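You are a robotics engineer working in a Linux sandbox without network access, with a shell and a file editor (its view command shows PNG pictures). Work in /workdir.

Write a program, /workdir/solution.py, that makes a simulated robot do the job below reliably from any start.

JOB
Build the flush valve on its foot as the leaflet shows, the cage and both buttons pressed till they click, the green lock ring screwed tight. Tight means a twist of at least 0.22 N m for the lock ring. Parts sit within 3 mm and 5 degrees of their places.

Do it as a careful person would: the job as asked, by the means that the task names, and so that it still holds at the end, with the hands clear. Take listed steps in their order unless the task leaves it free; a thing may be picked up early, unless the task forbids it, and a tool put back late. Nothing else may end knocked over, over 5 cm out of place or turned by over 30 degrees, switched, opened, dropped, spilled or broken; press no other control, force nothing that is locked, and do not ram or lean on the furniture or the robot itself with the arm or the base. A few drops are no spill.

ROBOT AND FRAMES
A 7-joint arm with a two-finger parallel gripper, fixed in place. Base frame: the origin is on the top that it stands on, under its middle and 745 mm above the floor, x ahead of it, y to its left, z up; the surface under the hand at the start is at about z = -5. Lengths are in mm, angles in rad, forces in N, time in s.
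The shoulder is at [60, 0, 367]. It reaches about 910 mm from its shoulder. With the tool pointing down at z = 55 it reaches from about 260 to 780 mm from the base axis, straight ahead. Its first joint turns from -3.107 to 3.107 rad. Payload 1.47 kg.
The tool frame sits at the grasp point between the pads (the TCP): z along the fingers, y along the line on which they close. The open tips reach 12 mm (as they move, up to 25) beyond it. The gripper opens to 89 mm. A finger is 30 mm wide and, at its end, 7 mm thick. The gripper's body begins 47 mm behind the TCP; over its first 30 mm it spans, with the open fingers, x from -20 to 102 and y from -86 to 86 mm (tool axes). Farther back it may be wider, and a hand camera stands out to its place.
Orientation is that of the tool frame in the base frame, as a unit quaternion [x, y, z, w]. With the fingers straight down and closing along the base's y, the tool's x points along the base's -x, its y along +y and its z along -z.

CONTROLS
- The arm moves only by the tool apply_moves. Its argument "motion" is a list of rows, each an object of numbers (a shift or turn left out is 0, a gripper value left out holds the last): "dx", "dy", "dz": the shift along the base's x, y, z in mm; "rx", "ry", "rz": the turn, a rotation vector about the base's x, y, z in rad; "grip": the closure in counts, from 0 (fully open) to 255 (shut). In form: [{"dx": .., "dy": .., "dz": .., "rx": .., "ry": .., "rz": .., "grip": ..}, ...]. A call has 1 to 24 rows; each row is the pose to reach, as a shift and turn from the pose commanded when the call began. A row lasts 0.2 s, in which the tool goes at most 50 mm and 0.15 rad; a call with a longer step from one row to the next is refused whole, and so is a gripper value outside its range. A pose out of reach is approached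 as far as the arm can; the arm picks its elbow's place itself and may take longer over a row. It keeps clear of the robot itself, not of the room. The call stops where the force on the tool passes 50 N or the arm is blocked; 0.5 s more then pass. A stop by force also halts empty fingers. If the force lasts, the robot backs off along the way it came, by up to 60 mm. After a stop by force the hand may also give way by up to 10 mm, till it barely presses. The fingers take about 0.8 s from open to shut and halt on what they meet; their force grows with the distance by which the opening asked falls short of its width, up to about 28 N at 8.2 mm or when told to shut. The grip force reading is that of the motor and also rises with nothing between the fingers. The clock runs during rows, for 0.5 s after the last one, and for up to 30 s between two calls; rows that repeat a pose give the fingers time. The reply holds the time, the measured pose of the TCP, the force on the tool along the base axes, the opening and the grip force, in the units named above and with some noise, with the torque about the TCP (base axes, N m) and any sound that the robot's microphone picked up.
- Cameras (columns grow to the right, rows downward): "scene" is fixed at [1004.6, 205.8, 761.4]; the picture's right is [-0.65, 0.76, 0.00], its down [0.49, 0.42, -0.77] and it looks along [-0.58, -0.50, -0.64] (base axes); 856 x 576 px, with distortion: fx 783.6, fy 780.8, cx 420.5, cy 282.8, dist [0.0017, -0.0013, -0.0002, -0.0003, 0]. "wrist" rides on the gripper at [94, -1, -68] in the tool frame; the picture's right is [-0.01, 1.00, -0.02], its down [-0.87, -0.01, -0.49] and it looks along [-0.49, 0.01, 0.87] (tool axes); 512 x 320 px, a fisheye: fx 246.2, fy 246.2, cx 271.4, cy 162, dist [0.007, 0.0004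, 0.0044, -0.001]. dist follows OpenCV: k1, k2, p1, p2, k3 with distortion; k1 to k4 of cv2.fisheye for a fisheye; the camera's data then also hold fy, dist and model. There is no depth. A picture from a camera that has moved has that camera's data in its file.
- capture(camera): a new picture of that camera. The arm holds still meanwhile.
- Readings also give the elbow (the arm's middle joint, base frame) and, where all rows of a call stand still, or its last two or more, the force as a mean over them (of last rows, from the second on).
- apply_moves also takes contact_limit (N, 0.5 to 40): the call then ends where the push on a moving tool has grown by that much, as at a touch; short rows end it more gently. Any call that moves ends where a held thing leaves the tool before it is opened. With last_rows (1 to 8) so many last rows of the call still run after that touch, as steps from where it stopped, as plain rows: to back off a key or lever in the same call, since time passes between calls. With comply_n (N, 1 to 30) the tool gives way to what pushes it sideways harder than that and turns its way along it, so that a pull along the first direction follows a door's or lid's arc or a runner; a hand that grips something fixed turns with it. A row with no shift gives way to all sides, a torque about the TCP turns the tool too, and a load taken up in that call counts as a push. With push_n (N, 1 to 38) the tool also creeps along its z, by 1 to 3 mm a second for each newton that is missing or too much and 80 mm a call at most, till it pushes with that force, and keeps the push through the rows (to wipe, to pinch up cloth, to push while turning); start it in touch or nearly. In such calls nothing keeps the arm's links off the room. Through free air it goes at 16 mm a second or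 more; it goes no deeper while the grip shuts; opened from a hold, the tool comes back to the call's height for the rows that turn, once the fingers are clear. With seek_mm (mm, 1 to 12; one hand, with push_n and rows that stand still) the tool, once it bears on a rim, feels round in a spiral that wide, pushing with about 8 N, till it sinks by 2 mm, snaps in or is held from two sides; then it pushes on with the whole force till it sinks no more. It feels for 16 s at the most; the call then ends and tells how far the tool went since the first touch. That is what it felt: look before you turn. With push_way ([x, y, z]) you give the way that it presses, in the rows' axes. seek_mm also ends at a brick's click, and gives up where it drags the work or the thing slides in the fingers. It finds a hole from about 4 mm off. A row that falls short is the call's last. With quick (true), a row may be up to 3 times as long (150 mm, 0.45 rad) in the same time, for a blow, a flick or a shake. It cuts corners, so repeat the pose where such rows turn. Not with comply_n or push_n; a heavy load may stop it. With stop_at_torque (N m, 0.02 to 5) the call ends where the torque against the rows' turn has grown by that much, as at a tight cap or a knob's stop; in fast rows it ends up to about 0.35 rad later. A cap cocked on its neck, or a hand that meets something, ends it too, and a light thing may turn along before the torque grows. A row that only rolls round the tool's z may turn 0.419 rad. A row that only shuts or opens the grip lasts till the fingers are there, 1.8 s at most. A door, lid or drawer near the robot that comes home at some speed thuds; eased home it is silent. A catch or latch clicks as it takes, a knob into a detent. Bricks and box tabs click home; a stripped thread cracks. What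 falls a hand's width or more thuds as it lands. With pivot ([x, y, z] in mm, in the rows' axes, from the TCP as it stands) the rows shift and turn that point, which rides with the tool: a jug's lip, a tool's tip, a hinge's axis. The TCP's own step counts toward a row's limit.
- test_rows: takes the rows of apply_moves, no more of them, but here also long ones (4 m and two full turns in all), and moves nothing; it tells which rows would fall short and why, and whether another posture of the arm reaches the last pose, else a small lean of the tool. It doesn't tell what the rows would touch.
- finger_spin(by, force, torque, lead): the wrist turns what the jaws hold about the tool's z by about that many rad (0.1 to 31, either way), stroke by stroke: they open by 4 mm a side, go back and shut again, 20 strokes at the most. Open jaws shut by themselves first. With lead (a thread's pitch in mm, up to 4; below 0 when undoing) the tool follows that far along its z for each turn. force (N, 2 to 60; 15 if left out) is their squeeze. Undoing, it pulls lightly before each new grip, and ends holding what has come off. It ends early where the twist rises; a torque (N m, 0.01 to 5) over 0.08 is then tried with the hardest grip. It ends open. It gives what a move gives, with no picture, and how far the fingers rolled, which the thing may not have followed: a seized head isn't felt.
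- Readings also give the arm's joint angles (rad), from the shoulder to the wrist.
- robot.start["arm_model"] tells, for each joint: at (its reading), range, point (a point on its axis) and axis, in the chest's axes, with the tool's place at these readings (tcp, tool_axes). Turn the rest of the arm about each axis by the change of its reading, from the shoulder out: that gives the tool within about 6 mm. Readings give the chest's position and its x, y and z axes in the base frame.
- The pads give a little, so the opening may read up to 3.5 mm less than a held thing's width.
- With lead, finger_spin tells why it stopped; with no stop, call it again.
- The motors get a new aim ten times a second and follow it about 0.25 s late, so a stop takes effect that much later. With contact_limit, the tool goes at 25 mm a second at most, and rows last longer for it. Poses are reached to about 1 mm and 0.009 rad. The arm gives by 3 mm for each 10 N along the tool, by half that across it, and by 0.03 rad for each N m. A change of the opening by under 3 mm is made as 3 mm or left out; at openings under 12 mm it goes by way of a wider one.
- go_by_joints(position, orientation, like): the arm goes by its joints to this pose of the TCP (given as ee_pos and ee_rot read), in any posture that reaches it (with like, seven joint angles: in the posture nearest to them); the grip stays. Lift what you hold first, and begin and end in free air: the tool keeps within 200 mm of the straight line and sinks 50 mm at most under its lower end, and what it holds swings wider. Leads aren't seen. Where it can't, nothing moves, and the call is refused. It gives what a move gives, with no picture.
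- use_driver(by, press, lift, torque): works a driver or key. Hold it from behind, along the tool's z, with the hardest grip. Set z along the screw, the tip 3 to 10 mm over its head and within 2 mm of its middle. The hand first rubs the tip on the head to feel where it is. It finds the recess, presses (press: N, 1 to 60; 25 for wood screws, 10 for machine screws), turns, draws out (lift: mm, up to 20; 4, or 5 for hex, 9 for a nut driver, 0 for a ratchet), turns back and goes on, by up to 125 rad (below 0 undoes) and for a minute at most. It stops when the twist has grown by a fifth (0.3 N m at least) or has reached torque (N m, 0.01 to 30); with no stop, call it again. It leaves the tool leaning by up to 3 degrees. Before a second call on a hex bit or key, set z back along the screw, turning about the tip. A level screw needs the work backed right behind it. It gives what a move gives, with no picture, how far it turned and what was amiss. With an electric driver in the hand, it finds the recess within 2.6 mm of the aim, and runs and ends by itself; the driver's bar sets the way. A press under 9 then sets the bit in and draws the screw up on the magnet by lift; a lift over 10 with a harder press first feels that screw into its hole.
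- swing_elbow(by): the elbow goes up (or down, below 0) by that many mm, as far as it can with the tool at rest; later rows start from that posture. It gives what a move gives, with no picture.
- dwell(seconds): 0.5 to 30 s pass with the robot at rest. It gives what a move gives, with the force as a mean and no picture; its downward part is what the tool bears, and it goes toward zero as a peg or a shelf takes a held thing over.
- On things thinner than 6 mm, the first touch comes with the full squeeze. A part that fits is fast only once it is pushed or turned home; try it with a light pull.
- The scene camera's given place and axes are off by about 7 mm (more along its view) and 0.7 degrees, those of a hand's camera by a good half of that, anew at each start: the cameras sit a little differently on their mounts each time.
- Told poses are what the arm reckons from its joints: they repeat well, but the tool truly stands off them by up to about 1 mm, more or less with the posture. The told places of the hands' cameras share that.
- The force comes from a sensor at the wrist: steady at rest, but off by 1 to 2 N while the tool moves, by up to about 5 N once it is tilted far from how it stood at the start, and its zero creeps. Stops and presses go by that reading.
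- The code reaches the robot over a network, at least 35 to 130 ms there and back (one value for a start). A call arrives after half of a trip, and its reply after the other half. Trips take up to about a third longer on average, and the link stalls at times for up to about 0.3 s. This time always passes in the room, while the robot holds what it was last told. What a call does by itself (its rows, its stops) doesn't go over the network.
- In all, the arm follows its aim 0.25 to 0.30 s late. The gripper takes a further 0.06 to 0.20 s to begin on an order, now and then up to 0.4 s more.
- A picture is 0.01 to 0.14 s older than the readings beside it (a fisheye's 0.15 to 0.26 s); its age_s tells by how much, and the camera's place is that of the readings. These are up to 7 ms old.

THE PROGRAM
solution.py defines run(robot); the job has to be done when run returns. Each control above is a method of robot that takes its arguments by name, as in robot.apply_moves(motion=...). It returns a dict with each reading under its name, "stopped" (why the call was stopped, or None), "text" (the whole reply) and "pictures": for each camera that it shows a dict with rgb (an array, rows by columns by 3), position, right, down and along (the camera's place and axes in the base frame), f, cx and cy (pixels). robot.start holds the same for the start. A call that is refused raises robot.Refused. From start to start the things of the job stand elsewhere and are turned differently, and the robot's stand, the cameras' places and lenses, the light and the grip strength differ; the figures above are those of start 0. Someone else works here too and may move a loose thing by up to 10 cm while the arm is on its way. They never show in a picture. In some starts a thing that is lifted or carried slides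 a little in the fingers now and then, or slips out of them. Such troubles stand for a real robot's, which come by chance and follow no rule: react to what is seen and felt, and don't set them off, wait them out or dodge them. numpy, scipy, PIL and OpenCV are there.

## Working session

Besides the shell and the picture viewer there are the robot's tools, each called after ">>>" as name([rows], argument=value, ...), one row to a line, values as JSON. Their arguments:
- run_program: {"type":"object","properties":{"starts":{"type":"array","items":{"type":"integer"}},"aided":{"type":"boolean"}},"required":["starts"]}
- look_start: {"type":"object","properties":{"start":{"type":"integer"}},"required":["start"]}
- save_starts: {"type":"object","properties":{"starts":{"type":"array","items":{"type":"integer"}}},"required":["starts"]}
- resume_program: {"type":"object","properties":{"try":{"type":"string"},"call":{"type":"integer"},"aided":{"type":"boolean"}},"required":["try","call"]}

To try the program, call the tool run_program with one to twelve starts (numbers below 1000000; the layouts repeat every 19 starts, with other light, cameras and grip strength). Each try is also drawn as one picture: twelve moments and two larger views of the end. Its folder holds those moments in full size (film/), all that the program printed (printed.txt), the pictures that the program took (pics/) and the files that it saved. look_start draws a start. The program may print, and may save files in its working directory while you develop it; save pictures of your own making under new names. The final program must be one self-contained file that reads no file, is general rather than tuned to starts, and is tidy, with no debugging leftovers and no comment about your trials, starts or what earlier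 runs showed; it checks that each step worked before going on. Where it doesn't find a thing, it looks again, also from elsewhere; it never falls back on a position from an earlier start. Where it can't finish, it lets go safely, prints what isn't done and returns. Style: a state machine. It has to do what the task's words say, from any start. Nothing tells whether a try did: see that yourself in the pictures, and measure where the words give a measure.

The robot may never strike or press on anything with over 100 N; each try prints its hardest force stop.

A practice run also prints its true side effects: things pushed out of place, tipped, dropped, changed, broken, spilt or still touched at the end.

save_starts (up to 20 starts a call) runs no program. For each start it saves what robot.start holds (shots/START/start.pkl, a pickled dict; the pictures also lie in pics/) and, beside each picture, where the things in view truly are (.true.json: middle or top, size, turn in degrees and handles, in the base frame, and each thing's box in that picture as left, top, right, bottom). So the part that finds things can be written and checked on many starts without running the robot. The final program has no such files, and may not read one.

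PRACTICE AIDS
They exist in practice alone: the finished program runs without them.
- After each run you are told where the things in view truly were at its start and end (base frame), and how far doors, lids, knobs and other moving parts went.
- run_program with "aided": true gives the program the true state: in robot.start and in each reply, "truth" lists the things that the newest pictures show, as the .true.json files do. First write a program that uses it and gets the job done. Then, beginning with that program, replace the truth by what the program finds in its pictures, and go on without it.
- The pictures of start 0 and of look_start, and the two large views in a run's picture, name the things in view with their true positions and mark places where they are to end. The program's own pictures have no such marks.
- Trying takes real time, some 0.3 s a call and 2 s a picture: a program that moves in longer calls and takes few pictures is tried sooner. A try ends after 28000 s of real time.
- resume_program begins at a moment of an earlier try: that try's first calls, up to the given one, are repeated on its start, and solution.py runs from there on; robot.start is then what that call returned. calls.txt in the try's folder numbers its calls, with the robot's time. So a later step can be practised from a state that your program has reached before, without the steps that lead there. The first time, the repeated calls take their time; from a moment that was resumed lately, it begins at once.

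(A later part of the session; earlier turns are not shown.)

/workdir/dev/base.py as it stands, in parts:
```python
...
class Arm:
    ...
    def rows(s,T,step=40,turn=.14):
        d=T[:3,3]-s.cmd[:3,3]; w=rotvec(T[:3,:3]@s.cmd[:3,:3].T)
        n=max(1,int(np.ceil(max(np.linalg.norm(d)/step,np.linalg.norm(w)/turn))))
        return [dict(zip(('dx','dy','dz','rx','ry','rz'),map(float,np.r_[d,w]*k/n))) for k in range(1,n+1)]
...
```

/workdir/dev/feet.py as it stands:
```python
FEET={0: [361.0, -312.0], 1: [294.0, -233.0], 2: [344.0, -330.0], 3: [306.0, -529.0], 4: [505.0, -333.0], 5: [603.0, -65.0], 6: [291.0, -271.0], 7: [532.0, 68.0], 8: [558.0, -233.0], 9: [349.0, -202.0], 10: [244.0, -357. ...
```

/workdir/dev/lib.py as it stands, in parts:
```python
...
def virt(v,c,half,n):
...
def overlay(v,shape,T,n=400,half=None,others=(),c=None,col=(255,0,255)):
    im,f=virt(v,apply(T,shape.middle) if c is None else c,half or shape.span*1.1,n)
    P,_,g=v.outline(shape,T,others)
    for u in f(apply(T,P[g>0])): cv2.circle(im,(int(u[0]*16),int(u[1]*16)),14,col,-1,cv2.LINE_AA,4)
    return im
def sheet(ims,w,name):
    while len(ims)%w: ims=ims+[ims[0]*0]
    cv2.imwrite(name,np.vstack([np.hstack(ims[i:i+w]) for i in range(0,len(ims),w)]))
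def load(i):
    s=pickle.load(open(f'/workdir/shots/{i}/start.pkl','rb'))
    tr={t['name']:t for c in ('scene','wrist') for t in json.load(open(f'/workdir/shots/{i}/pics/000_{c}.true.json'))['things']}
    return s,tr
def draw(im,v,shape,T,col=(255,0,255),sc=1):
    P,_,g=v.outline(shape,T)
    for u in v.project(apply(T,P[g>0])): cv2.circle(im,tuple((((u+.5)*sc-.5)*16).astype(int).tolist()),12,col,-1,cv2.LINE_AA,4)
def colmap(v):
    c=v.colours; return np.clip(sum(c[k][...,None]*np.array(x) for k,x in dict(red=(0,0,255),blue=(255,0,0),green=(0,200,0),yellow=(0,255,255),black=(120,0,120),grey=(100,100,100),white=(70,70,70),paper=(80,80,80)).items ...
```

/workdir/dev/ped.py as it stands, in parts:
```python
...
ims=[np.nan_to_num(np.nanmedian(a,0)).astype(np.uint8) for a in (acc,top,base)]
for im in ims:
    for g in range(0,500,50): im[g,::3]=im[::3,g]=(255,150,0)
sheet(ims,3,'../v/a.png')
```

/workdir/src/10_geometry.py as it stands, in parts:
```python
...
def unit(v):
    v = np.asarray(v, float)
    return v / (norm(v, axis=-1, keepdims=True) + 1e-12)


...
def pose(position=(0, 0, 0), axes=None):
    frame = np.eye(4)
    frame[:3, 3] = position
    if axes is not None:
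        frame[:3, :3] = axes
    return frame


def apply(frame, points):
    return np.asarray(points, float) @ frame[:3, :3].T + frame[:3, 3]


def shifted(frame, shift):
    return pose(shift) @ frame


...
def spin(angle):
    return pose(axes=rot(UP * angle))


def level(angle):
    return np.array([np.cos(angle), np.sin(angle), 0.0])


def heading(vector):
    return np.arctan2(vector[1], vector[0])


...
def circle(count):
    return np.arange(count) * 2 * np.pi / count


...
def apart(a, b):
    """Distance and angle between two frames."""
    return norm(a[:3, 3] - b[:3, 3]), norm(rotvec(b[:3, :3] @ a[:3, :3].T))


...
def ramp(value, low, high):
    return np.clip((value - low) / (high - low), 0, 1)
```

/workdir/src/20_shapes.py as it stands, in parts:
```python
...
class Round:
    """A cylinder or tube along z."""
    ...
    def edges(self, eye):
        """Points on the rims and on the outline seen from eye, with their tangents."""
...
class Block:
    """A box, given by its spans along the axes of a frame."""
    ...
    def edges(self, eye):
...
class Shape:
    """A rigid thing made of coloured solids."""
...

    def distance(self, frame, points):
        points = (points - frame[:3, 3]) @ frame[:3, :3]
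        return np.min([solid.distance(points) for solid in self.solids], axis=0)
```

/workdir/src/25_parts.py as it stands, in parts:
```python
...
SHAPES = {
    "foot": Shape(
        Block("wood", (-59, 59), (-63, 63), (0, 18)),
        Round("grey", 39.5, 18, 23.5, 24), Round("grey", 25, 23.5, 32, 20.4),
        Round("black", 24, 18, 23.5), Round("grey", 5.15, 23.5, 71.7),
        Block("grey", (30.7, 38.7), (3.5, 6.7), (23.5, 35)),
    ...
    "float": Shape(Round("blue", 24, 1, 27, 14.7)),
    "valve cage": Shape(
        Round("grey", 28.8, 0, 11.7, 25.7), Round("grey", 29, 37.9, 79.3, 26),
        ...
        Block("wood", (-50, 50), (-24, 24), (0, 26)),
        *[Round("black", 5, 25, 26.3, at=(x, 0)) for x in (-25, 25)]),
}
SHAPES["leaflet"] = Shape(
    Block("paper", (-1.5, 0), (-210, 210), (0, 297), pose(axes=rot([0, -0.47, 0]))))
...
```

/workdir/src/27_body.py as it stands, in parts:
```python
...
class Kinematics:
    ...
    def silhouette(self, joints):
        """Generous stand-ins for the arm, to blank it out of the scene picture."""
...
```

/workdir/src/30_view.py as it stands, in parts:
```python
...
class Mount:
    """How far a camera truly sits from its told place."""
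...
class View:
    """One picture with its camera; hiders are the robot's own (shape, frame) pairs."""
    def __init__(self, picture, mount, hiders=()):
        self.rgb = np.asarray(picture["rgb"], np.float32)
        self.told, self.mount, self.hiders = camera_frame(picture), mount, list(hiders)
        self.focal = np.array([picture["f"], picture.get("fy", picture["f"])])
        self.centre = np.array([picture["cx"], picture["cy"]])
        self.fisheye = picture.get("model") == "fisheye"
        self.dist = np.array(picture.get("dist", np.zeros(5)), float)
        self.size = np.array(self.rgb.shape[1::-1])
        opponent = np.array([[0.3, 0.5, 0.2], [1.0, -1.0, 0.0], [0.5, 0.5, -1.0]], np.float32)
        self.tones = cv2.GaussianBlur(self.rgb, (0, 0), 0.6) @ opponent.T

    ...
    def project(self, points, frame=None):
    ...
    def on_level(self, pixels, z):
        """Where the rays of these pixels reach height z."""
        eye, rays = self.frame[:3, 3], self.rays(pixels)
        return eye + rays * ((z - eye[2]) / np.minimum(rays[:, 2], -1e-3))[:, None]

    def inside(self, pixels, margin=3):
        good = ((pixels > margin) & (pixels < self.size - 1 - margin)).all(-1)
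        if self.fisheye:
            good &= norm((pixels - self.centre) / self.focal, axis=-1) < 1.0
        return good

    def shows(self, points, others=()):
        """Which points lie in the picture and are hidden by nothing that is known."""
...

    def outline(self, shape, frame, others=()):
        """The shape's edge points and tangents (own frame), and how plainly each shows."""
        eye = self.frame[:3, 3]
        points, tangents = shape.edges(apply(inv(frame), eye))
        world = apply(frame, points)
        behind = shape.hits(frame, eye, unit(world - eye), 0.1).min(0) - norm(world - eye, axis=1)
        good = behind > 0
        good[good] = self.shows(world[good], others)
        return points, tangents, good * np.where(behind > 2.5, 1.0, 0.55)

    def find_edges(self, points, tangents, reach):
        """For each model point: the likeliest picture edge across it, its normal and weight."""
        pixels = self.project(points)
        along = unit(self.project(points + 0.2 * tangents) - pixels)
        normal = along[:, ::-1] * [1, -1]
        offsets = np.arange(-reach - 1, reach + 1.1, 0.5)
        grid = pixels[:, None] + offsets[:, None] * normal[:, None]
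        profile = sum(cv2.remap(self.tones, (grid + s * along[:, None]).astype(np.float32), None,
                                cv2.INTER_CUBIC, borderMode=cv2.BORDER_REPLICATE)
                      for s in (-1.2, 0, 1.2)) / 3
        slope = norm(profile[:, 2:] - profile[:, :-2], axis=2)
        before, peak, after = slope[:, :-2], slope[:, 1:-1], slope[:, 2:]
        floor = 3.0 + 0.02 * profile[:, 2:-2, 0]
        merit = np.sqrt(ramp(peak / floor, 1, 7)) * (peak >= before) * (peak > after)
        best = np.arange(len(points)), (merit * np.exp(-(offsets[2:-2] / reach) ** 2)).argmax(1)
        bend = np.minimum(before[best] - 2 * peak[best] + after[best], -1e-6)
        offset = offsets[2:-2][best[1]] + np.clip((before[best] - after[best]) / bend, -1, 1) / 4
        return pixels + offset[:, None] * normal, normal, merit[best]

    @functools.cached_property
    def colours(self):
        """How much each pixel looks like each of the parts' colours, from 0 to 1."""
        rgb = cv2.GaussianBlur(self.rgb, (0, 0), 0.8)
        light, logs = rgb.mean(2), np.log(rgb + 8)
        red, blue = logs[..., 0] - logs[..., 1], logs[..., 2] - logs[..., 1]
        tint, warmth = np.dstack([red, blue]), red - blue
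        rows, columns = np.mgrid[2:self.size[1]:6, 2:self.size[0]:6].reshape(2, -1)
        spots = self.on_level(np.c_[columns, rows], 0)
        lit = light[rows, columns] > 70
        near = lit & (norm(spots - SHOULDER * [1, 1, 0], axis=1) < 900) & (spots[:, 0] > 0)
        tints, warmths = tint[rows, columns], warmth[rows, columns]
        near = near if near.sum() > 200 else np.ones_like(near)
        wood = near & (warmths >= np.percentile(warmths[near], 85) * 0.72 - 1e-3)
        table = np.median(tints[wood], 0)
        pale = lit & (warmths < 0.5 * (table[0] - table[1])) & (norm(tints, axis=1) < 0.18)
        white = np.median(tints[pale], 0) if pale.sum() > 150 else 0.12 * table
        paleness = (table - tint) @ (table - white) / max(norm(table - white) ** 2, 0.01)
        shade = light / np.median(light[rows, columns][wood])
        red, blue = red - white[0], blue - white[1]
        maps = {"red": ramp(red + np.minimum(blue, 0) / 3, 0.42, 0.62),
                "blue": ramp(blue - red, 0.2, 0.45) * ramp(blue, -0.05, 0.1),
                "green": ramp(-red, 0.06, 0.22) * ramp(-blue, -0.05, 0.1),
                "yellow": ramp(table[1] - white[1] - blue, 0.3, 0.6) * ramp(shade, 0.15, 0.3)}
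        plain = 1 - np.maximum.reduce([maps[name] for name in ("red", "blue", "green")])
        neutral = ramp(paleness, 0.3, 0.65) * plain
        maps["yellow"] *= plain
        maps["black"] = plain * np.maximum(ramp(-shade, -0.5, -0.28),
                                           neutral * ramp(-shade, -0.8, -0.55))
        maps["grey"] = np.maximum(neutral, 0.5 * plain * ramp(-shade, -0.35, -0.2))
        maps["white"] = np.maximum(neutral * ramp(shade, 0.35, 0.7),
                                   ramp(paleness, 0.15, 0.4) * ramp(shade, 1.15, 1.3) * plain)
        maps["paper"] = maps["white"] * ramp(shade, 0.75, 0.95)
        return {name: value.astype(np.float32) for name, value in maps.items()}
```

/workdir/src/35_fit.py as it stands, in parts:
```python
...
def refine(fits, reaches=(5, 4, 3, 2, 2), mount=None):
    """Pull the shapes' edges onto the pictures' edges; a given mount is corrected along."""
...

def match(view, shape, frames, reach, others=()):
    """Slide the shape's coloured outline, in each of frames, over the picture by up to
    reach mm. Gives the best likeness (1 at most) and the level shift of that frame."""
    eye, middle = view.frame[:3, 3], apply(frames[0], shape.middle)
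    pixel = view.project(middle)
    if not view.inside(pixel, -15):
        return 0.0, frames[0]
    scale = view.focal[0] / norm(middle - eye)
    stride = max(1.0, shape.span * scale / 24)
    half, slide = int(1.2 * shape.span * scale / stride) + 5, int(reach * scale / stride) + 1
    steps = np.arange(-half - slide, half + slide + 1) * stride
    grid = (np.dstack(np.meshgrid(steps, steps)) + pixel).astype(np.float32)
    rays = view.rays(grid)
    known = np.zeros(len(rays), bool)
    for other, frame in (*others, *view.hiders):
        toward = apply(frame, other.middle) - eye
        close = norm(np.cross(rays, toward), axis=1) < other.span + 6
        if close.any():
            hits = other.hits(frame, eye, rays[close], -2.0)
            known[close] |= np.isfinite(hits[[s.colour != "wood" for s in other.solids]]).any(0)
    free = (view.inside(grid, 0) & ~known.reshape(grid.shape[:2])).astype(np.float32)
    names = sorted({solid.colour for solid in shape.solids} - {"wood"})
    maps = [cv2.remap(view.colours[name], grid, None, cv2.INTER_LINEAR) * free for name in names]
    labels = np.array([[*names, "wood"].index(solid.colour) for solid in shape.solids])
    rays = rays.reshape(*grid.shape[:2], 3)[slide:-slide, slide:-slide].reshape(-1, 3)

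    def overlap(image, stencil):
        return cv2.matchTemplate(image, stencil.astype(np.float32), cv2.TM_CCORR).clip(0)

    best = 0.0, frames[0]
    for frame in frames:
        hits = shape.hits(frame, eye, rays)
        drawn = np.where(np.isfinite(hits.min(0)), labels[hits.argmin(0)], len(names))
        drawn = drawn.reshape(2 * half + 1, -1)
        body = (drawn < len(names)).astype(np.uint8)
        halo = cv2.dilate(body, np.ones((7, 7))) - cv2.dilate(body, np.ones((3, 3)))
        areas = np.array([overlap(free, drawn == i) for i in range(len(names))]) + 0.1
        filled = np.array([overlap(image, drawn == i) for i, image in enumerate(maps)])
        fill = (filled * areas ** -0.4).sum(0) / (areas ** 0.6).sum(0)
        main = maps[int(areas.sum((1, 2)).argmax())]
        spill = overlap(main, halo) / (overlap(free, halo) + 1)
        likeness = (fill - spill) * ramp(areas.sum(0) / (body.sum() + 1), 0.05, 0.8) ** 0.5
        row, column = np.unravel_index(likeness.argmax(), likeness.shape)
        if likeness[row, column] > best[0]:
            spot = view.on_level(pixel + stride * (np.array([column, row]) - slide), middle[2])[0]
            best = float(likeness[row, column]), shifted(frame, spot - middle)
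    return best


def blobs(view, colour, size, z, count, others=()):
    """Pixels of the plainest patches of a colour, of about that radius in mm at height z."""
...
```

View /workdir/v/a.png

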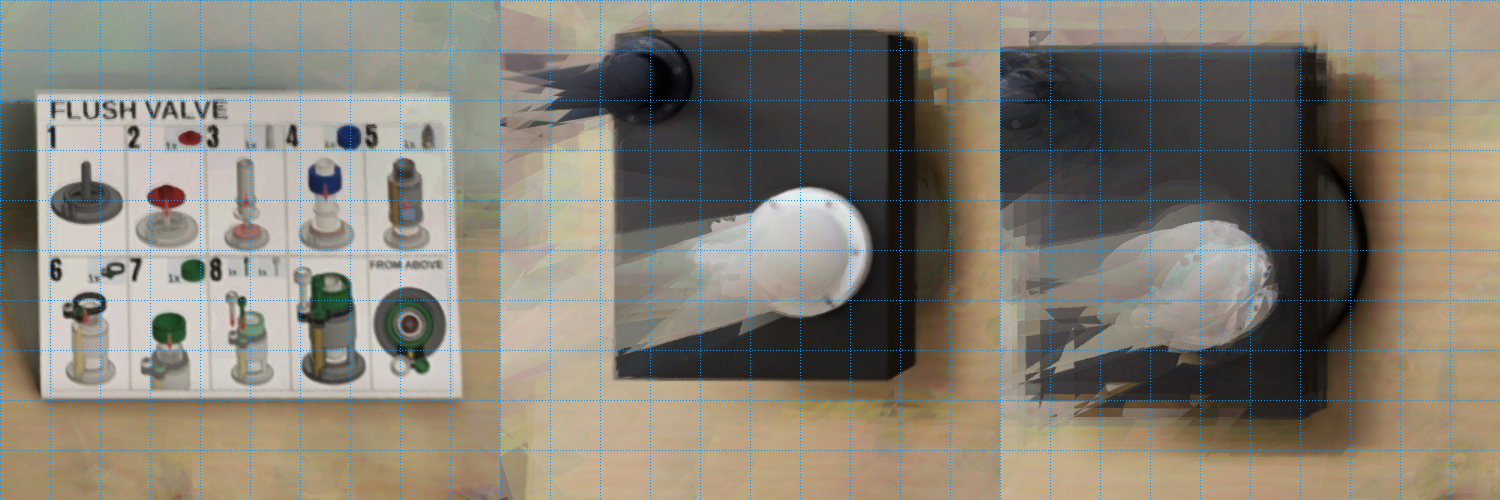

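```bash
cd /workdir && python3 - <<'E'
s=open('src/25_parts.py').read()
a=s.index('SHAPES["leaflet"]')
s=s[:a]+'''PAGE = pose(axes=rot([0, -np.pi / 6, 0]))
SHAPES["leaflet"] = Shape(Block("white", (-1.5, 0), (-210, 210), (0, 306), PAGE),
                          Block("white", (-193, -1), (-210, 210), (0, 1)))
# The coloured patches of the leaflet's drawings: colour, place across and up the page.
PRINT = []
PEDESTAL = Shape(
    Block("black", (-140, 141), (-131, 221), (74, 100)), Round("grey", 117, -10, 74),
    Round("white", 64, 100, 430, at=(60, 0)), Round("black", 40, 100, 1200, at=(-100, 170)))


'''
open('src/25_parts.py','w').write(s)
s=open('dev/ped.py').read()
s=s.replace("for im in ims:","""im=ims[0].astype(float)+8
for n,m in (('red',im[...,2]/im[...,1]>1.8),('blue',im[...,0]/im[...,2]>1.6),('green',im[...,1]/im[...,2]>1.35)):
    k,l,st,c=cv2.connectedComponentsWithStats(m.astype(np.uint8))
    print(n,[(round(c[j][0]-250),round(400-c[j][1]),int(st[j][4])) for j in range(1,k) if st[j][4]>150])
g=ims[0].mean(2); print(400-np.diff(g[60:110,300:420].mean(1)).argmax()-60.5,[np.diff(g[r:r+10,20:50].mean(0)).argmax()+20.5-250 for r in (110,250,370)])
for im in ims:""")
open('dev/ped.py','w').write(s)
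E
cd dev; python3 ped.py 2>&1 | grep -v -i warn | cut -c1-250
```

```text
0 [ 2.21 -0.74  5.93] [ 0.21  0.68 -0.23] [0.79, 0.77, 0.91, 0.95, 0.72]
2 [-2.28 -9.18  6.04] [-0.43 -0.21  0.  ] [0.76, 0.78, 0.89, 0.79, 0.68]
4 [-4.68 -0.65  8.32] [-0.7   0.59 -0.11] [0.72, 0.89, 0.93, 0.85, 0.73]
6 [ 3.58 -5.58 -3.56] [-1.27 -0.25 -0.59] [0.72, 0.84, 0.93, 0.91, 0.73]
8 [ -8.55 -12.64  -8.45] [-0.1   0.44 -0.19] [0.79, 0.82, 0.91, 0.84, 0.84]
10 [-0.4  -5.73 -0.81] [-0.11  0.27 -0.23] [0.82, 0.78, 0.98, 0.9, 0.66]
12 [-0.21 -1.6  -4.92] [-0.57  0.41 -0.32] [0.8, 0.74, 0.99, 0.79, 0.71]
13 [  1.08  -2.8  -13.96] [-0.77  0.21  0.03] [0.77, 0.83, 0.91, 0.89, 0.65]
26 [[164.0, -54.0], [201.0, 82.0], [161.0, 49.0], [115.0, -19.0], [157.0, -48.0], [200.0, -75.0], [169.0, -15.0], [159.0, 52.0], [189.0, 52.0], [167.0, -33.0], [164.0, -54.0], [169.0, -15.0], [189.0, 52.0], [183.0, -8.0], [167.0, -33.0]]
red [(-55, 261, 213), (-80, 202, 594)]
blue [(107, 261, 407), (81, 217, 486)]
green [(107, 262, 319), (83, 216, 260), (-55, 129, 388), (81, 100, 1001), (161, 74, 718), (-81, 72, 718)]
305.5 [np.float64(-210.5), np.float64(-210.5), np.float64(-210.5)]
```

```bash
cd /workdir
python3 - <<'E'
s=open('src/25_parts.py').read()
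s=s.replace('PRINT = []','''PRINT = [("red", -55, 261), ("red", -80, 202), ("blue", 107, 261), ("blue", 81, 215),
         ("green", -55, 129), ("green", 81, 100), ("green", -81, 72)]''')
s+='''def lying(height, rise, roll=0.0):
    """A part on its side, with its axis rising by that angle toward +x."""
    return pose(height * UP, rot([0, np.pi / 2 - rise, 0])) @ spin(roll)


# How a thing is looked for: its colour, the radius of a patch of it, and its ways to rest.
Look = namedtuple("Look", "colour size rests")
STANDING = np.eye(4)
LOOKS = {
    "foot": Look("grey", 36, [STANDING]),
    "valve seal": Look("red", 22, [STANDING]),
    "float": Look("blue", 24, [STANDING, lying(24, 0)]),
    "lock ring": Look("green", 26, [STANDING, lying(25, 0)]),
    "valve cage": Look("grey", 36, [lying(29, 0, 0.7), STANDING]),
    "overflow tube": Look("white", 22, [STANDING, lying(22, -0.08)]),
    "button bracket": Look("black", 28, [STANDING]),
    "half flush button": Look("green", 12, [lying(4, 0.08)]),
    "full flush button": Look("white", 12, [lying(4, 0.135)]),
    "button stand": Look("black", 6, [STANDING]),
}
KEYED = ("foot", "valve cage", "button bracket", "button stand")


def upright(frame):
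    return frame[2, 2] > 0.8


'''
open('src/25_parts.py','w').write(s)
E
cat > src/40_world.py <<'E'
class World:
    """What is known of where things are."""

    def __init__(self):
        self.table = -5.0
        self.places = {}
        self.doubt = {}

    def others(self, *left_out):
        return [(SHAPES[name], frame) for name, frame in self.places.items()
                if name not in left_out]

    def put(self, name, frame, doubt):
        self.places[name], self.doubt[name] = frame, doubt

    @staticmethod
    def turned(name, frame, angles):
        """The frame turned about the upright through the thing's middle."""
        if upright(frame) and name not in KEYED:
            return [frame]
        middle = pose(apply(frame, SHAPES[name].middle))
        return [middle @ spin(angle) @ inv(middle) @ frame for angle in angles]

    def resting_fit(self, name, frame, views):
        """A fit that lets the thing move only as it can on the table."""
        if upright(frame):
            slack, axes = [15, 15, 0, 0, 0, 0.5 * (name in KEYED)], None
        else:
            slack = [15, 15, 0, 0.5 * (name in KEYED), 0, 0.5]
            axes = rot(UP * heading(frame[:3, 2]))
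        return Fit(SHAPES[name], frame, views, slack, axes, self.others(name))

    def home_in(self, view, name, frames, reach):
        """The best place near these frames, with how well it agrees with the picture."""
        shape, others = SHAPES[name], self.others(name)
        likeness, frame = match(view, shape, frames, reach, others)
        if likeness < 0.25:
            return 0.0, frame
        frames = self.turned(name, frame, np.linspace(-0.24, 0.24, 7))
        likeness, frame = match(view, shape, frames, 8, others)
        if name == "valve cage" and not upright(frame):
            frames = [frame @ spin(angle) for angle in circle(20)]
            likeness, frame = match(view, shape, frames, 4, others)
        fit = self.resting_fit(name, frame, [view])
        refine([fit], (4, 3, 2, 2) if view.fisheye else (2, 2))
        return likeness * ramp(fit.support, 0.1, 0.55), fit.frame

    def search(self, view, name):
        """The best place for the thing anywhere in the picture."""
        shape, look, others = SHAPES[name], LOOKS[name], self.others(name)
        found = []
        for pixel in blobs(view, look.colour, look.size, self.table + 15, 7, others):
            for rest in look.rests:
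                middle = apply(rest, shape.middle)
                spot = view.on_level(pixel, self.table + middle[2])[0]
                frames = self.turned(name, shifted(rest, spot - middle), circle(16))
                likeness, frame = match(view, shape, frames, 0.7 * shape.span + 8, others)
                found.append((likeness, frame, 1.0 if rest is look.rests[0] else 0.85))
        best = 0.0, None
        for _, frame, odds in sorted(found, key=lambda item: -item[0])[:3]:
            score, frame = self.home_in(view, name, self.turned(name, frame, circle(16)), 10)
            if score * odds > best[0]:
                best = score * odds, frame
        return best

    def share_seen(self, view, name):
        """How much of the thing, at its known place, the picture should show."""
        shape = SHAPES[name]
        points = apply(self.places[name], shape.edges(UP * 1e3)[0][::5])
        return view.shows(points, self.others(name)).mean()

    def find_leaflet(self, view):
        """Find the leaflet by the coloured patches of its drawings."""
        patches = apply(PAGE, [(0, y, z) for _, y, z in PRINT])
        paper = apply(PAGE, [(0, y, z) for y in (-200, -120, -40, 40, 120, 200)
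                             for z in (10, 140, 295)])
        turns = np.array([rot(UP * angle) for angle in circle(180)])
        frames = []
        for (colour, _, _), patch in zip(PRINT, patches):
            mask = (view.colours[colour] > 0.5).astype(np.uint8)
            _, _, stats, centres = cv2.connectedComponentsWithStats(mask)
            for centre in centres[np.argsort(-stats[:, 4])[1:16]]:
                spot = view.on_level(centre, self.table + patch[2])[0]
                frames += [pose(spot - turn @ patch, turn) for turn in turns]
        if not frames:
            return False
        frames = np.array(frames)

        def sample(colour, points):
            world = np.einsum("nij,pj->npi", frames[:, :3, :3], points) + frames[:, None, :3, 3]
            image = cv2.GaussianBlur(view.colours[colour], (0, 0), 2)
            return cv2.remap(image, view.project(world).astype(np.float32), None,
                             cv2.INTER_LINEAR).mean(1)

        score = np.mean([sample(p[0], patch[None]) for p, patch in zip(PRINT, patches)], axis=0)
        score *= np.sqrt(sample("white", paper))
        fit = Fit(SHAPES["leaflet"], frames[score.argmax()], [view], [9, 9, 0.3, 0, 0, 0.1])
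        refine([fit], (6, 4, 3, 2))
        if score.max() > 0.33 and fit.support > 0.25:
            self.put("leaflet", shifted(fit.frame, UP * (self.table - fit.frame[2, 3])), 8)
        return "leaflet" in self.places

    def survey(self, view, names):
        """Check the known ones of these things against the picture and look for the rest."""
        eye = view.frame[:3, 3]

        def doubt(frame):
            return norm(frame[:3, 3] - eye) / 150

        for name in names:
            frame = self.places.get(name)
            if frame is None or (view.fisheye and doubt(frame) > 2.8):
                continue
            share = self.share_seen(view, name)
            if share < 0.5:
                continue
            score, seen = self.home_in(view, name, [frame], 6 + 2 * max(doubt(frame), self.doubt[name]))
            if score < 0.35:
                if share > 0.8:
                    del self.places[name]
            elif doubt(seen) < self.doubt[name] + 0.5 or apart(seen, frame)[0] > 2 * doubt(seen):
                self.put(name, seen, doubt(seen))
        for needed in (0.65, 0.45):
            for name in names:
                if name not in self.places:
                    score, frame = self.search(view, name)
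                    if score > needed and not (view.fisheye and doubt(frame) > 4.5):
                        self.put(name, frame, doubt(frame))


E
cd dev; cat > t_scene.py <<'E'
from lib import *
from feet import FEET
def one(i):
    s,tr=load(i); m=Mount(); v=View(s['pictures']['scene'],m,Kinematics(s).silhouette(s['joint angles'])+[(PEDESTAL,np.eye(4))])
    for j in range(i%19,60,19):
        for n,t in load(j)[1].items(): tr.setdefault(n,t)
    tr['foot']={'centre':FEET[i%19]}
    w=World(); t0=time.time(); w.find_leaflet(v); sc={}
    orig=w.search
    def srch(v,n):
        r=orig(v,n); sc[n]=r[0]; return r
    w.search=srch; w.survey(v,list(LOOKS))
    err={n:apply(f,SHAPES[n].middle)[:2]-tr[n]['centre'][:2] for n,f in w.places.items() if n in tr}
    med=np.median(list(err.values()),0); o=''
    for n in ['leaflet',*LOOKS]:
        e=norm(err[n]-med) if n in err else -1
        o+=f" {int(100*sc.get(n,0)):2d}"+('MISS' if n not in w.places else f'!{e:3.0f}' if e>(35 if n=='foot' else 15) else '    ')
    return f'{i:2d}{o} {time.time()-t0:.0f}s'
if __name__=='__main__':
    from multiprocessing import Pool
    cv2.setNumThreads(1)
    print('   leaf   foot   seal   float  ring   cage   tube   brack  half   full   stand')
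    for r in Pool(2).imap(one,eval(sys.argv[1])): print(r)
E
export OPENBLAS_NUM_THREADS=1; python3 t_scene.py 'range(40)'
```

```text
   leaf   foot   seal   float  ring   cage   tube   brack  half   full   stand
 0  0     58     95     93     95     87     88     82     82     89      1MISS 7s
 1  0     45     95     88      0MISS 83     78      3MISS 94     93     11MISS 8s
 2  0     58     86     89     91     83     87     80     94     95      6MISS 7s
 3  0     62     92     93     94     87     86     79     74     78      3MISS 7s
 4  0     64     95     92     94     86     82     85     96     88     74     8s
 5  0     76     93     89     92     92     93     79     91     89      6MISS 7s
 6  0     15MISS 90     92     94     18MISS 94     85     97     23MISS 25MISS 11s
 7  0     78     89     86     84     85     81     83     74     73      7MISS 6s
 8  0     24MISS 88     88     87     93     93     74     94     87      9MISS 9s
 9  0     82     95     92      0MISS  0MISS 88      0MISS 92     96      5MISS 10s
10  0     43MISS 94     85     91     86     86     80     95     95      2MISS 8s
11  0     92     96     91     94     83     48     83     95     87      0MISS 8s
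12  0     62     88     91     92     20MISS 90     74     94     92      3MISS 11s
13  0     91     88     86     88     88     89     70     93     94      7MISS 9s
14  0     30MISS 89     93     91     89     81     82     70     91     27MISS 8s
15  0     94     87     88      0MISS  0MISS 94     84     92     92      8MISS 8s
16  0!182 44MISS 95     95     94      8MISS 96     82     98     86      3MISS 11s
17  0     66     92     89     15MISS  0MISS 89      0MISS 94     93      6MISS 10s
18  0     82     87     85     90     71     66     75     91     86      6MISS 8s
19  0     74     93     89     93     93     89     81     89     94      4MISS 7s
20  0     49     87     90     93     84     89     77     95     91     64     9s
21  0     65     94     88     92     13MISS 84      4MISS 82     92     17MISS 10s
22  0     46!788 93     91     91     89     26MISS 79      0MISS 85     67!770 7s
23  0     43MISS 86     90     91     19MISS 81     79     86     64      7MISS 10s
24  0     62     93     90     92     97     88     85     96     88      1MISS 8s
25  0     72     88     91     96     46! 18 89     84     92     82      7MISS 9s
26  0     69     92     92     91     88     89     80     89     91      0MISS 7s
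27  0     85     91     93     95     83     86     83     93     49      1MISS 7s
28  0     55      0MISS 84     86     96     23MISS 78      0MISS 72      0MISS 8s
29  0     59     86     86     90     88     91      5MISS 87     88      6MISS 9s
30  0!748 74!642 97     95     92     86     62     85     97     91      0MISS 8s
31  0     61     93     89     91     90     89     77     93     95      6MISS 9s
32  0     61     97     91     92     11MISS 46      1MISS 90     65      0MISS 12s
33  0     26MISS 94     88     86     88     84     81     54     89      5MISS 10s
34  0MISS 74     96     88     81     90     39MISS 75     93     94      4MISS 8s
35  0     59!164 95     88     85     12MISS 92      5MISS 93     94      0MISS 13s
36  0     64     85     89      0MISS 89     91     80     93     94      5MISS 9s
37  0     51     91     87     92     71     84     77     89     91      8MISS 8s
38  0     54     94     91     93     94     93     82     93     97     10MISS 8s
39  0     36MISS 95     91     91     53     87     79     92     88     14MISS 11s
```

```bash
cd /workdir/dev; cat > t_view.py <<'E'
from lib import *
from feet import FEET
ims=[]
for i,n in eval(sys.argv[1]):
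    s,tr=load(i); m=Mount(); v=View(s['pictures']['scene'],m,Kinematics(s).silhouette(s['joint angles'])+[(PEDESTAL,np.eye(4))])
    for j in range(i%19,60,19):
        for k,t in load(j)[1].items(): tr.setdefault(k,t)
    tr['foot']={'centre':FEET[i%19]+[15]}
    n=[k for k in SHAPES if n in k][0]
    w=World(); w.find_leaflet(v); w.survey(v,list(LOOKS)[:list(LOOKS).index(n)])
    c=np.array(tr[n]['centre']); r=LOOKS[n].rests[0]; mid=apply(r,SHAPES[n].middle)
    sc,F=w.home_in(v,n,w.turned(n,shifted(r,np.r_[c[:2]-mid[:2],-5]),circle(16)),40)
    print(i,n,round(sc,2),round(match(v,SHAPES[n],[F],2,w.others(n))[0],2),len(blobs(v,LOOKS[n].colour,LOOKS[n].size,10,70,w.others(n))),norm(blobs(v,LOOKS[n].colour,LOOKS[n].size,10,12,w.others(n))-v.project(apply(F,SHAPES[n].middle)),axis=1).round())
    a=overlay(v,SHAPES[n],F,200,90,w.others(n),c); v.rgb=colmap(v)[:,:,::-1]; ims.append(np.vstack([a,virt(v,c,90,200)[0]]))
sheet(ims,8,'../v/a.png')
E
export OPENBLAS_NUM_THREADS=1; python3 t_view.py "[(6,'foot'),(8,'foot'),(14,'foot'),(33,'foot'),(12,'cage'),(16,'cage'),(21,'cage'),(23,'cage'),(0,'stand'),(1,'stand'),(3,'stand'),(6,'stand'),(11,'tube'),(22,'tube'),(32,'tube'),(27,'full')]"
```

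```text
6 foot 0.15 0.51 11 [ 27. 136.  65. 299. 558. 400. 132. 521. 509. 506. 510.]
8 foot 0.37 0.87 13 [122.   7. 447. 501. 370. 475. 325. 235. 516. 435. 120. 380.]
14 foot 0.3 0.69 6 [ 14.  68. 223. 397. 434. 147.]
33 foot 0.22 0.81 9 [ 10.  70. 412. 231. 374. 456. 143. 412. 334.]
12 valve cage 0.16 0.68 13 [  2. 313. 294. 262. 148. 419. 561. 139. 545. 292. 323.  77.]
16 valve cage 0.52 0.54 14 [603. 507. 346. 357. 192. 209.  60. 303. 570. 498. 321. 542.]
21 valve cage 0.28 0.43 12 [469. 418. 536. 225. 305. 398. 406. 434. 456. 400. 415. 146.]
23 valve cage 0.19 0.75 11 [  2. 385. 481. 143. 414. 178.  70. 405. 426. 441. 455.]
0 button stand 0.06 0.41 43 [623. 584. 621. 241. 233. 220. 608.  44. 357. 199. 570.  38.]
1 button stand 0.0 0.6 41 [189. 214.   8. 273. 115. 170.  40.  23.  11. 151. 177. 359.]
3 button stand 0.0 0.09 48 [272. 261. 255. 449. 301. 127. 305. 275. 321. 157. 285. 250.]
6 button stand 0.41 0.4 47 [352. 200. 329. 221. 215. 295. 307. 211. 229. 351. 334. 332.]
11 overflow tube 0.49 0.48 19 [557. 383. 426.  99. 342.  21.  26. 509.  83. 306. 334. 533.]
22 overflow tube 0.0 0.0 11 [435. 227. 433. 428. 203. 142. 178.  96.  58. 216. 205.]
32 overflow tube 0.5 0.51 26 [145. 464.  16. 451. 297. 462. 164. 276. 273. 298. 290. 382.]
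27 full flush button 0.33 0.57 49 [ 18. 429. 483. 575. 314. 575. 580. 211. 300. 569. 350. 365.]
```

View /workdir/v/a.png

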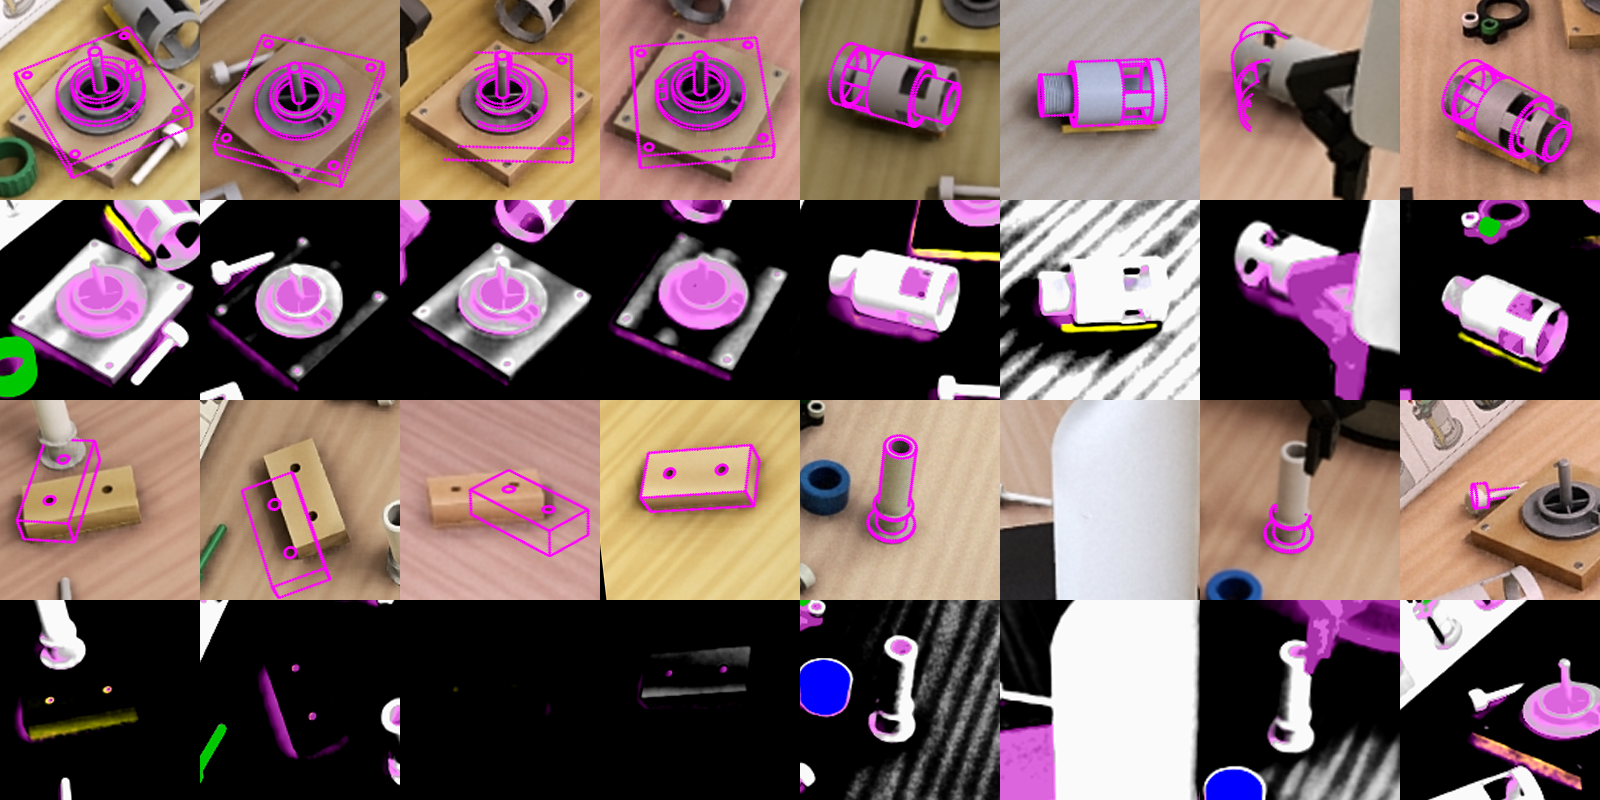

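```bash
cd /workdir && python3 - <<'E'
s=open('src/30_view.py').read()
s=s.replace('''        red, blue = red - white[0], blue - white[1]
''','''        bare = (ramp(-abs(paleness), -0.85, -0.6) * (shade > 0.6)).astype(np.float32)
        sheen = cv2.blur(bare * paleness, (91, 91)) / (cv2.blur(bare, (91, 91)) + 0.05)
        paleness = (paleness - sheen) / np.maximum(1 - sheen, 0.6)
        red, blue = red - white[0], blue - white[1]
''')
s=s.replace('''        maps["paper"] = maps["white"] * ramp(shade, 0.75, 0.95)
''','''        around = cv2.morphologyEx(light, cv2.MORPH_CLOSE, np.ones((21, 21)))
        maps["hole"] = ramp(1 - light / (around + 1), 0.15, 0.4) * ramp(around, 50, 80)
''')
s=s.rstrip('\n')+'''

    @functools.cached_property
    def grain(self):
        """The edge direction at each pixel, as a doubled angle, scaled by the edge's strength."""
        dx = cv2.Sobel(self.tones, cv2.CV_32F, 1, 0) / 8
        dy = cv2.Sobel(self.tones, cv2.CV_32F, 0, 1) / 8
        field = np.dstack([(dx * dx - dy * dy).sum(2), (2 * dx * dy).sum(2)])
        field = cv2.GaussianBlur(field, (0, 0), 0.8)
        strength = np.sqrt(norm(field, axis=2)) / (2.5 + 0.015 * self.tones[..., 0])
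        return (unit(field) * ramp(strength, 0.6, 2)[..., None]).astype(np.float32)

    def covered(self, others):
        """Which pixels show the robot or one of these known things."""
        eye, key = self.frame[:3, 3], self.frame.tobytes()
        if key not in self.masks:
            rows, columns = np.mgrid[0:self.size[1]:2, 0:self.size[0]:2]
            self.masks = {key: self.rays(np.dstack([columns, rows]) + 0.5).reshape(*rows.shape, 3)}
        rays = self.masks[key]
        total = np.zeros(rays.shape[:2], bool)
        for shape, frame in (*others, *self.hiders):
            key = shape, frame.tobytes()
            if key not in self.masks:
                toward = apply(frame, shape.middle) - eye
                gap = toward @ toward - (shape.span + 4) ** 2
                mask = rays @ toward > (np.sqrt(gap) if gap > 0 else -np.inf)
                hits = shape.hits(frame, eye, rays[mask], -2.0)
                mask[mask] = np.isfinite(hits[[s.colour != "wood" for s in shape.solids]]).any(0)
                self.masks[key] = mask
            total |= self.masks[key]
        return cv2.resize(total.astype(np.float32), tuple(self.size))


'''
s=s.replace("        self.size = np.array(self.rgb.shape[1::-1])\n","        self.size = np.array(self.rgb.shape[1::-1])\n        self.masks = {}\n")
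open('src/30_view.py','w').write(s)

s=open('src/35_fit.py').read()
s=s[:s.index('def match(')]+'''def match(view, shape, frames, reach, others=()):
    """Slide the shape's colours and edges, in each of frames, over the picture by up to
    reach mm. Gives the best likeness (1 at most) and that frame, shifted on its level."""
    eye, middle = view.frame[:3, 3], apply(frames[0], shape.middle)
    pixel = view.project(middle)
    if not view.inside(pixel, -15):
        return 0.0, frames[0]
    scale = view.focal[0] / max(norm(middle - eye), 2 * shape.span)
    stride = max(1.0, shape.span * scale / 24)
    half, slide = int(1.2 * shape.span * scale / stride) + 5, int(reach * scale / stride) + 1
    steps = np.arange(-half - slide, half + slide + 1) * stride
    grid = (np.dstack(np.meshgrid(steps, steps)) + pixel).astype(np.float32)
    rays = view.rays(grid[slide:-slide, slide:-slide])

    def cut(image):
        return cv2.remap(image, grid, None, cv2.INTER_LINEAR)

    def overlap(image, stencil):
        return cv2.matchTemplate(image, stencil.astype(np.float32), cv2.TM_CCORR)

    free = (1 - cut(view.covered(others))) * view.inside(grid, 0)
    names = sorted({solid.colour for solid in shape.solids} - {"wood"})
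    labels = np.array([[*names, "wood"].index(solid.colour) for solid in shape.solids])
    maps = [cut(view.colours[name]) * free for name in names]
    grain = cut(cv2.GaussianBlur(view.grain, (0, 0), 0.7 * stride)) * (0.9 + 0.3 * stride)
    grain = (grain * (free / np.maximum(norm(grain, axis=2), 1))[..., None]).astype(np.float32)
    best = 0.0, frames[0]
    for frame in frames:
        hits = shape.hits(frame, eye, rays)
        drawn = np.where(np.isfinite(hits.min(0)), labels[hits.argmin(0)], len(names))
        drawn = drawn.reshape(2 * half + 1, -1)
        body = (drawn < len(names)).astype(np.uint8)
        halo = cv2.dilate(body, np.ones((7, 7))) - cv2.dilate(body, np.ones((3, 3)))
        areas = np.array([overlap(free, drawn == i).clip(0.1) for i in range(len(names))])
        filled = np.array([overlap(image, drawn == i) for i, image in enumerate(maps)])
        fill = (filled * areas ** -0.4).sum(0) / (areas ** 0.6).sum(0)
        spill = overlap(maps[areas.sum((1, 2)).argmax()], halo) / (overlap(free, halo) + 1)

        points, tangents, plain = shape.outline(frame, eye)
        points, tangents, plain = points[plain > 0], tangents[plain > 0], plain[plain > 0]
        spots, ahead = view.project(apply(frame, [points, points + 0.2 * tangents]))
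        angle = 2 * heading((ahead - spots).T)
        columns, rows = ((spots - pixel) / stride + half).round().clip(0, 2 * half).astype(int).T
        lines = np.zeros((*drawn.shape, 3))
        lines[rows, columns] = np.c_[-np.cos(angle), -np.sin(angle), 1 + 0 * angle] * plain[:, None]
        edges = overlap(grain, lines[..., :2]) / (overlap(free, lines[..., 2]) + 3)

        likeness = np.sqrt(np.maximum(fill - 0.6 * spill, 0) * ramp(edges, 0, 0.85)
                           * ramp(areas.sum(0) / (body.sum() + 1), 0.05, 0.8))
        row, column = np.unravel_index(likeness.argmax(), likeness.shape)
        if likeness[row, column] > best[0]:
            spot = view.on_level(pixel + stride * (np.array([column, row]) - slide), middle[2])[0]
            best = float(likeness[row, column]), shifted(frame, spot - middle)
    return best


def blobs(view, colour, size, z, count, others=()):
    """Pixels of the plainest patches of a colour, of about that radius in mm at height z."""
    steps = np.arange(-950, 950, size / 2.5)
    spots = np.dstack(np.meshgrid(steps[steps > -350], steps, z)) + SHOULDER * [1, 1, 0]
    pixels = view.project(spots).astype(np.float32)
    image = cv2.blur(view.colours[colour] * (1 - view.covered(others)), (3, 3))
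    chart = cv2.remap(image, pixels, None, cv2.INTER_LINEAR, borderMode=cv2.BORDER_REPLICATE)
    chart = cv2.GaussianBlur(chart, (0, 0), 1.5)
    around = np.sort([np.roll(chart, (7 * level(angle)[:2]).round().astype(int), (0, 1))
                      for angle in circle(10)], axis=0)
    patch = chart - around[3:9].mean(0)
    peaks = (patch >= cv2.dilate(patch, np.ones((7, 7)))) & (patch > 0.1) & view.inside(pixels)
    peaks &= norm(spots - SHOULDER, axis=2) < 1000
    return pixels[peaks][np.argsort(-patch[peaks])[:count]]


'''
open('src/35_fit.py','w').write(s)

s=open('src/30_view.py').read()
a=s.index('    def outline('); b=s.index('    def find_edges')
s=s[:a]+'''    def outline(self, shape, frame, others=()):
        """Like Shape.outline, without what is hidden or outside the picture."""
        points, tangents, plain = shape.outline(frame, self.frame[:3, 3])
        plain[plain > 0] *= self.shows(apply(frame, points[plain > 0]), others)
        return points, tangents, plain

'''+s[b:]
open('src/30_view.py','w').write(s)
s=open('src/20_shapes.py').read()
s=s.replace('''    def distance(self, frame, points):''','''    def outline(self, frame, eye):
        """Edge points and tangents (own frame), and how plainly each shows from eye."""
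        points, tangents = self.edges(apply(inv(frame), eye))
        sight = apply(frame, points) - eye
        behind = self.hits(frame, eye, unit(sight), 0.1).min(0) - norm(sight, axis=1)
        return points, tangents, (behind > 0) * np.where(behind > 2.5, 1.0, 0.55)

    def distance(self, frame, points):''')
open('src/20_shapes.py','w').write(s)
s=open('src/25_parts.py').read()
s=s.replace('Round("black", 5, 25, 26.3','Round("hole", 5, 25, 26.3').replace('Look("black", 6,','Look("hole", 7,').replace('[lying(29, 0, 0.7), STANDING]','[lying(29, 0), STANDING]').replace('Look("green", 12','Look("green", 14').replace('Look("white", 12','Look("white", 14')
open('src/25_parts.py','w').write(s)
s=open('src/40_world.py').read()
s=s.replace("self.table + 15, 7, others","self.table + 15, 10, others").replace("self.turned(name, frame, circle(16)), 10)","self.turned(name, frame, circle(36)), 12)").replace("np.linspace(-0.24, 0.24, 7)","np.linspace(-0.12, 0.12, 5)").replace("spot - middle), circle(16))","spot - middle), circle(19))")
open('src/40_world.py','w').write(s)
s=open('dev/lib.py').read().replace(",white=(70,70,70),paper=(80,80,80)",",white=(150,150,150)"); open('dev/lib.py','w').write(s)
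s=open('dev/t_scene.py').read()
s=s.replace("('MISS' if n not in w.places","(('MISS' if n not in tr or v.shows(np.array([[*tr[n]['centre'][:2],20.]]))[0] else 'hid ') if n not in w.places").replace("for r in Pool(2).imap(one,eval(sys.argv[1])): print(r)","for r in Pool(2).imap(one,eval(sys.argv[1])):\n        if '!' in r or 'MISS' in r or 'hid' in r: print(r)")
open('dev/t_scene.py','w').write(s)
E
cd dev; export OPENBLAS_NUM_THREADS=1; python3 t_scene.py 'range(60)'
```

```text
   leaf   foot   seal   float  ring   cage   tube   brack  half   full   stand
 1  0     83     96     94      0hid  85     85     24hid  88     90     93     20s
 3  0     79     89     96     97     85     88     85     58     78     21MISS 22s
 5  0     87     96     94     96     88     93     88     81     88     84!269 18s
 9  0     83     96     96      0hid   7hid  89     53     87     88     90     22s
15  0     94     93     94      0hid  16hid  95     92     87     94     91     17s
16  0!182 83     97     98     97     89     93     88     90     91     88     18s
17  0     84     95     94      0hid  22hid  90     91     85     91     94     17s
21  0     87     96     94     95     26hid  90      9hid  80     85     87     21s
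22  0     60!787 85     94     95     90     31hid  81      0hid  78     46!531 20s
23  0     76     88     94     95     84     83     86     82     69      9MISS 14s
24  0     95     96     96     96     90     91     93     80     88     88!271 15s
25  0     73     91     95     98     81     89     88     91     80     23MISS 18s
26  0     65     96     96     95     93     86     90     88     89     16MISS 16s
28  0     95      0hid  92     95     91     37hid  87      0hid  66     93     14s
30  0!748 89!642 99     97     96     89     84     88     91     82     90     16s
34  0hid  74     97     92     92     84     34hid  80     89     90     92     18s
35  0     93!164 97     94     85      7hid  94     14hid  88     93     95     21s
36  0     87     92     95      0hid  89     92     90     83     86     88     17s
41  0     87     94     96     97     91     94     87     82     89     21MISS 19s
43  0     86!264 95     95     21hid  85     88     89     86     90     89     17s
44  0!400 87!328 96     95     95     81     84     61     90     78     87!548 20s
45  0     87     95     94     94     65     90      8hid  84     89      9MISS 18s
49  0     87     93     97     98     87     97     92      0hid  59     10MISS 17s
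52  0     82     97     95     95     95     94     90     93     98     35MISS 18s
53  0     90     99     89      0hid  74! 16 90     90     92     97     89     18s
54  0     89!163 98     95     97     85     92     88     88     90     87     18s
55  0     83     57     94     43hid  88     91     90     84     90     80     17s
57  0     80     88      0hid  96     94     75      0hid  86     83     66     16s
59  0     84     94     96     97     15hid  81     87     86     84     90     20s
```

```bash
cd /workdir/dev; cat > t_all.py <<'E'
from lib import *
def one(i):
    s,tr=load(i); m=Mount(); v=View(s['pictures']['scene'],m,Kinematics(s).silhouette(s['joint angles'])+[(PEDESTAL,np.eye(4))])
    w=World(); w.find_leaflet(v); w.survey(v,list(LOOKS)); im=s['pictures']['scene']['rgb'][:,:,::-1].copy()
    for n,f in w.places.items(): draw(im,v,SHAPES[n],f)
    for b in blobs(v,'hole',7,10,10,w.others('button stand')): cv2.circle(im,tuple(b.astype(int).tolist()),8,(255,255,0),2)
    cv2.putText(im,str(i),(10,40),0,1.2,(0,0,255),3)
    return cv2.resize(im,None,fx=.6,fy=.6,interpolation=cv2.INTER_AREA)
from multiprocessing import Pool
cv2.setNumThreads(1)
sheet(Pool(2).map(one,eval(sys.argv[1])),3,'../v/a.png')
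E
export OPENBLAS_NUM_THREADS=1; python3 t_all.py "[35,30,44,22,43,23,25,26,52]"
```

```text
(no output)
```

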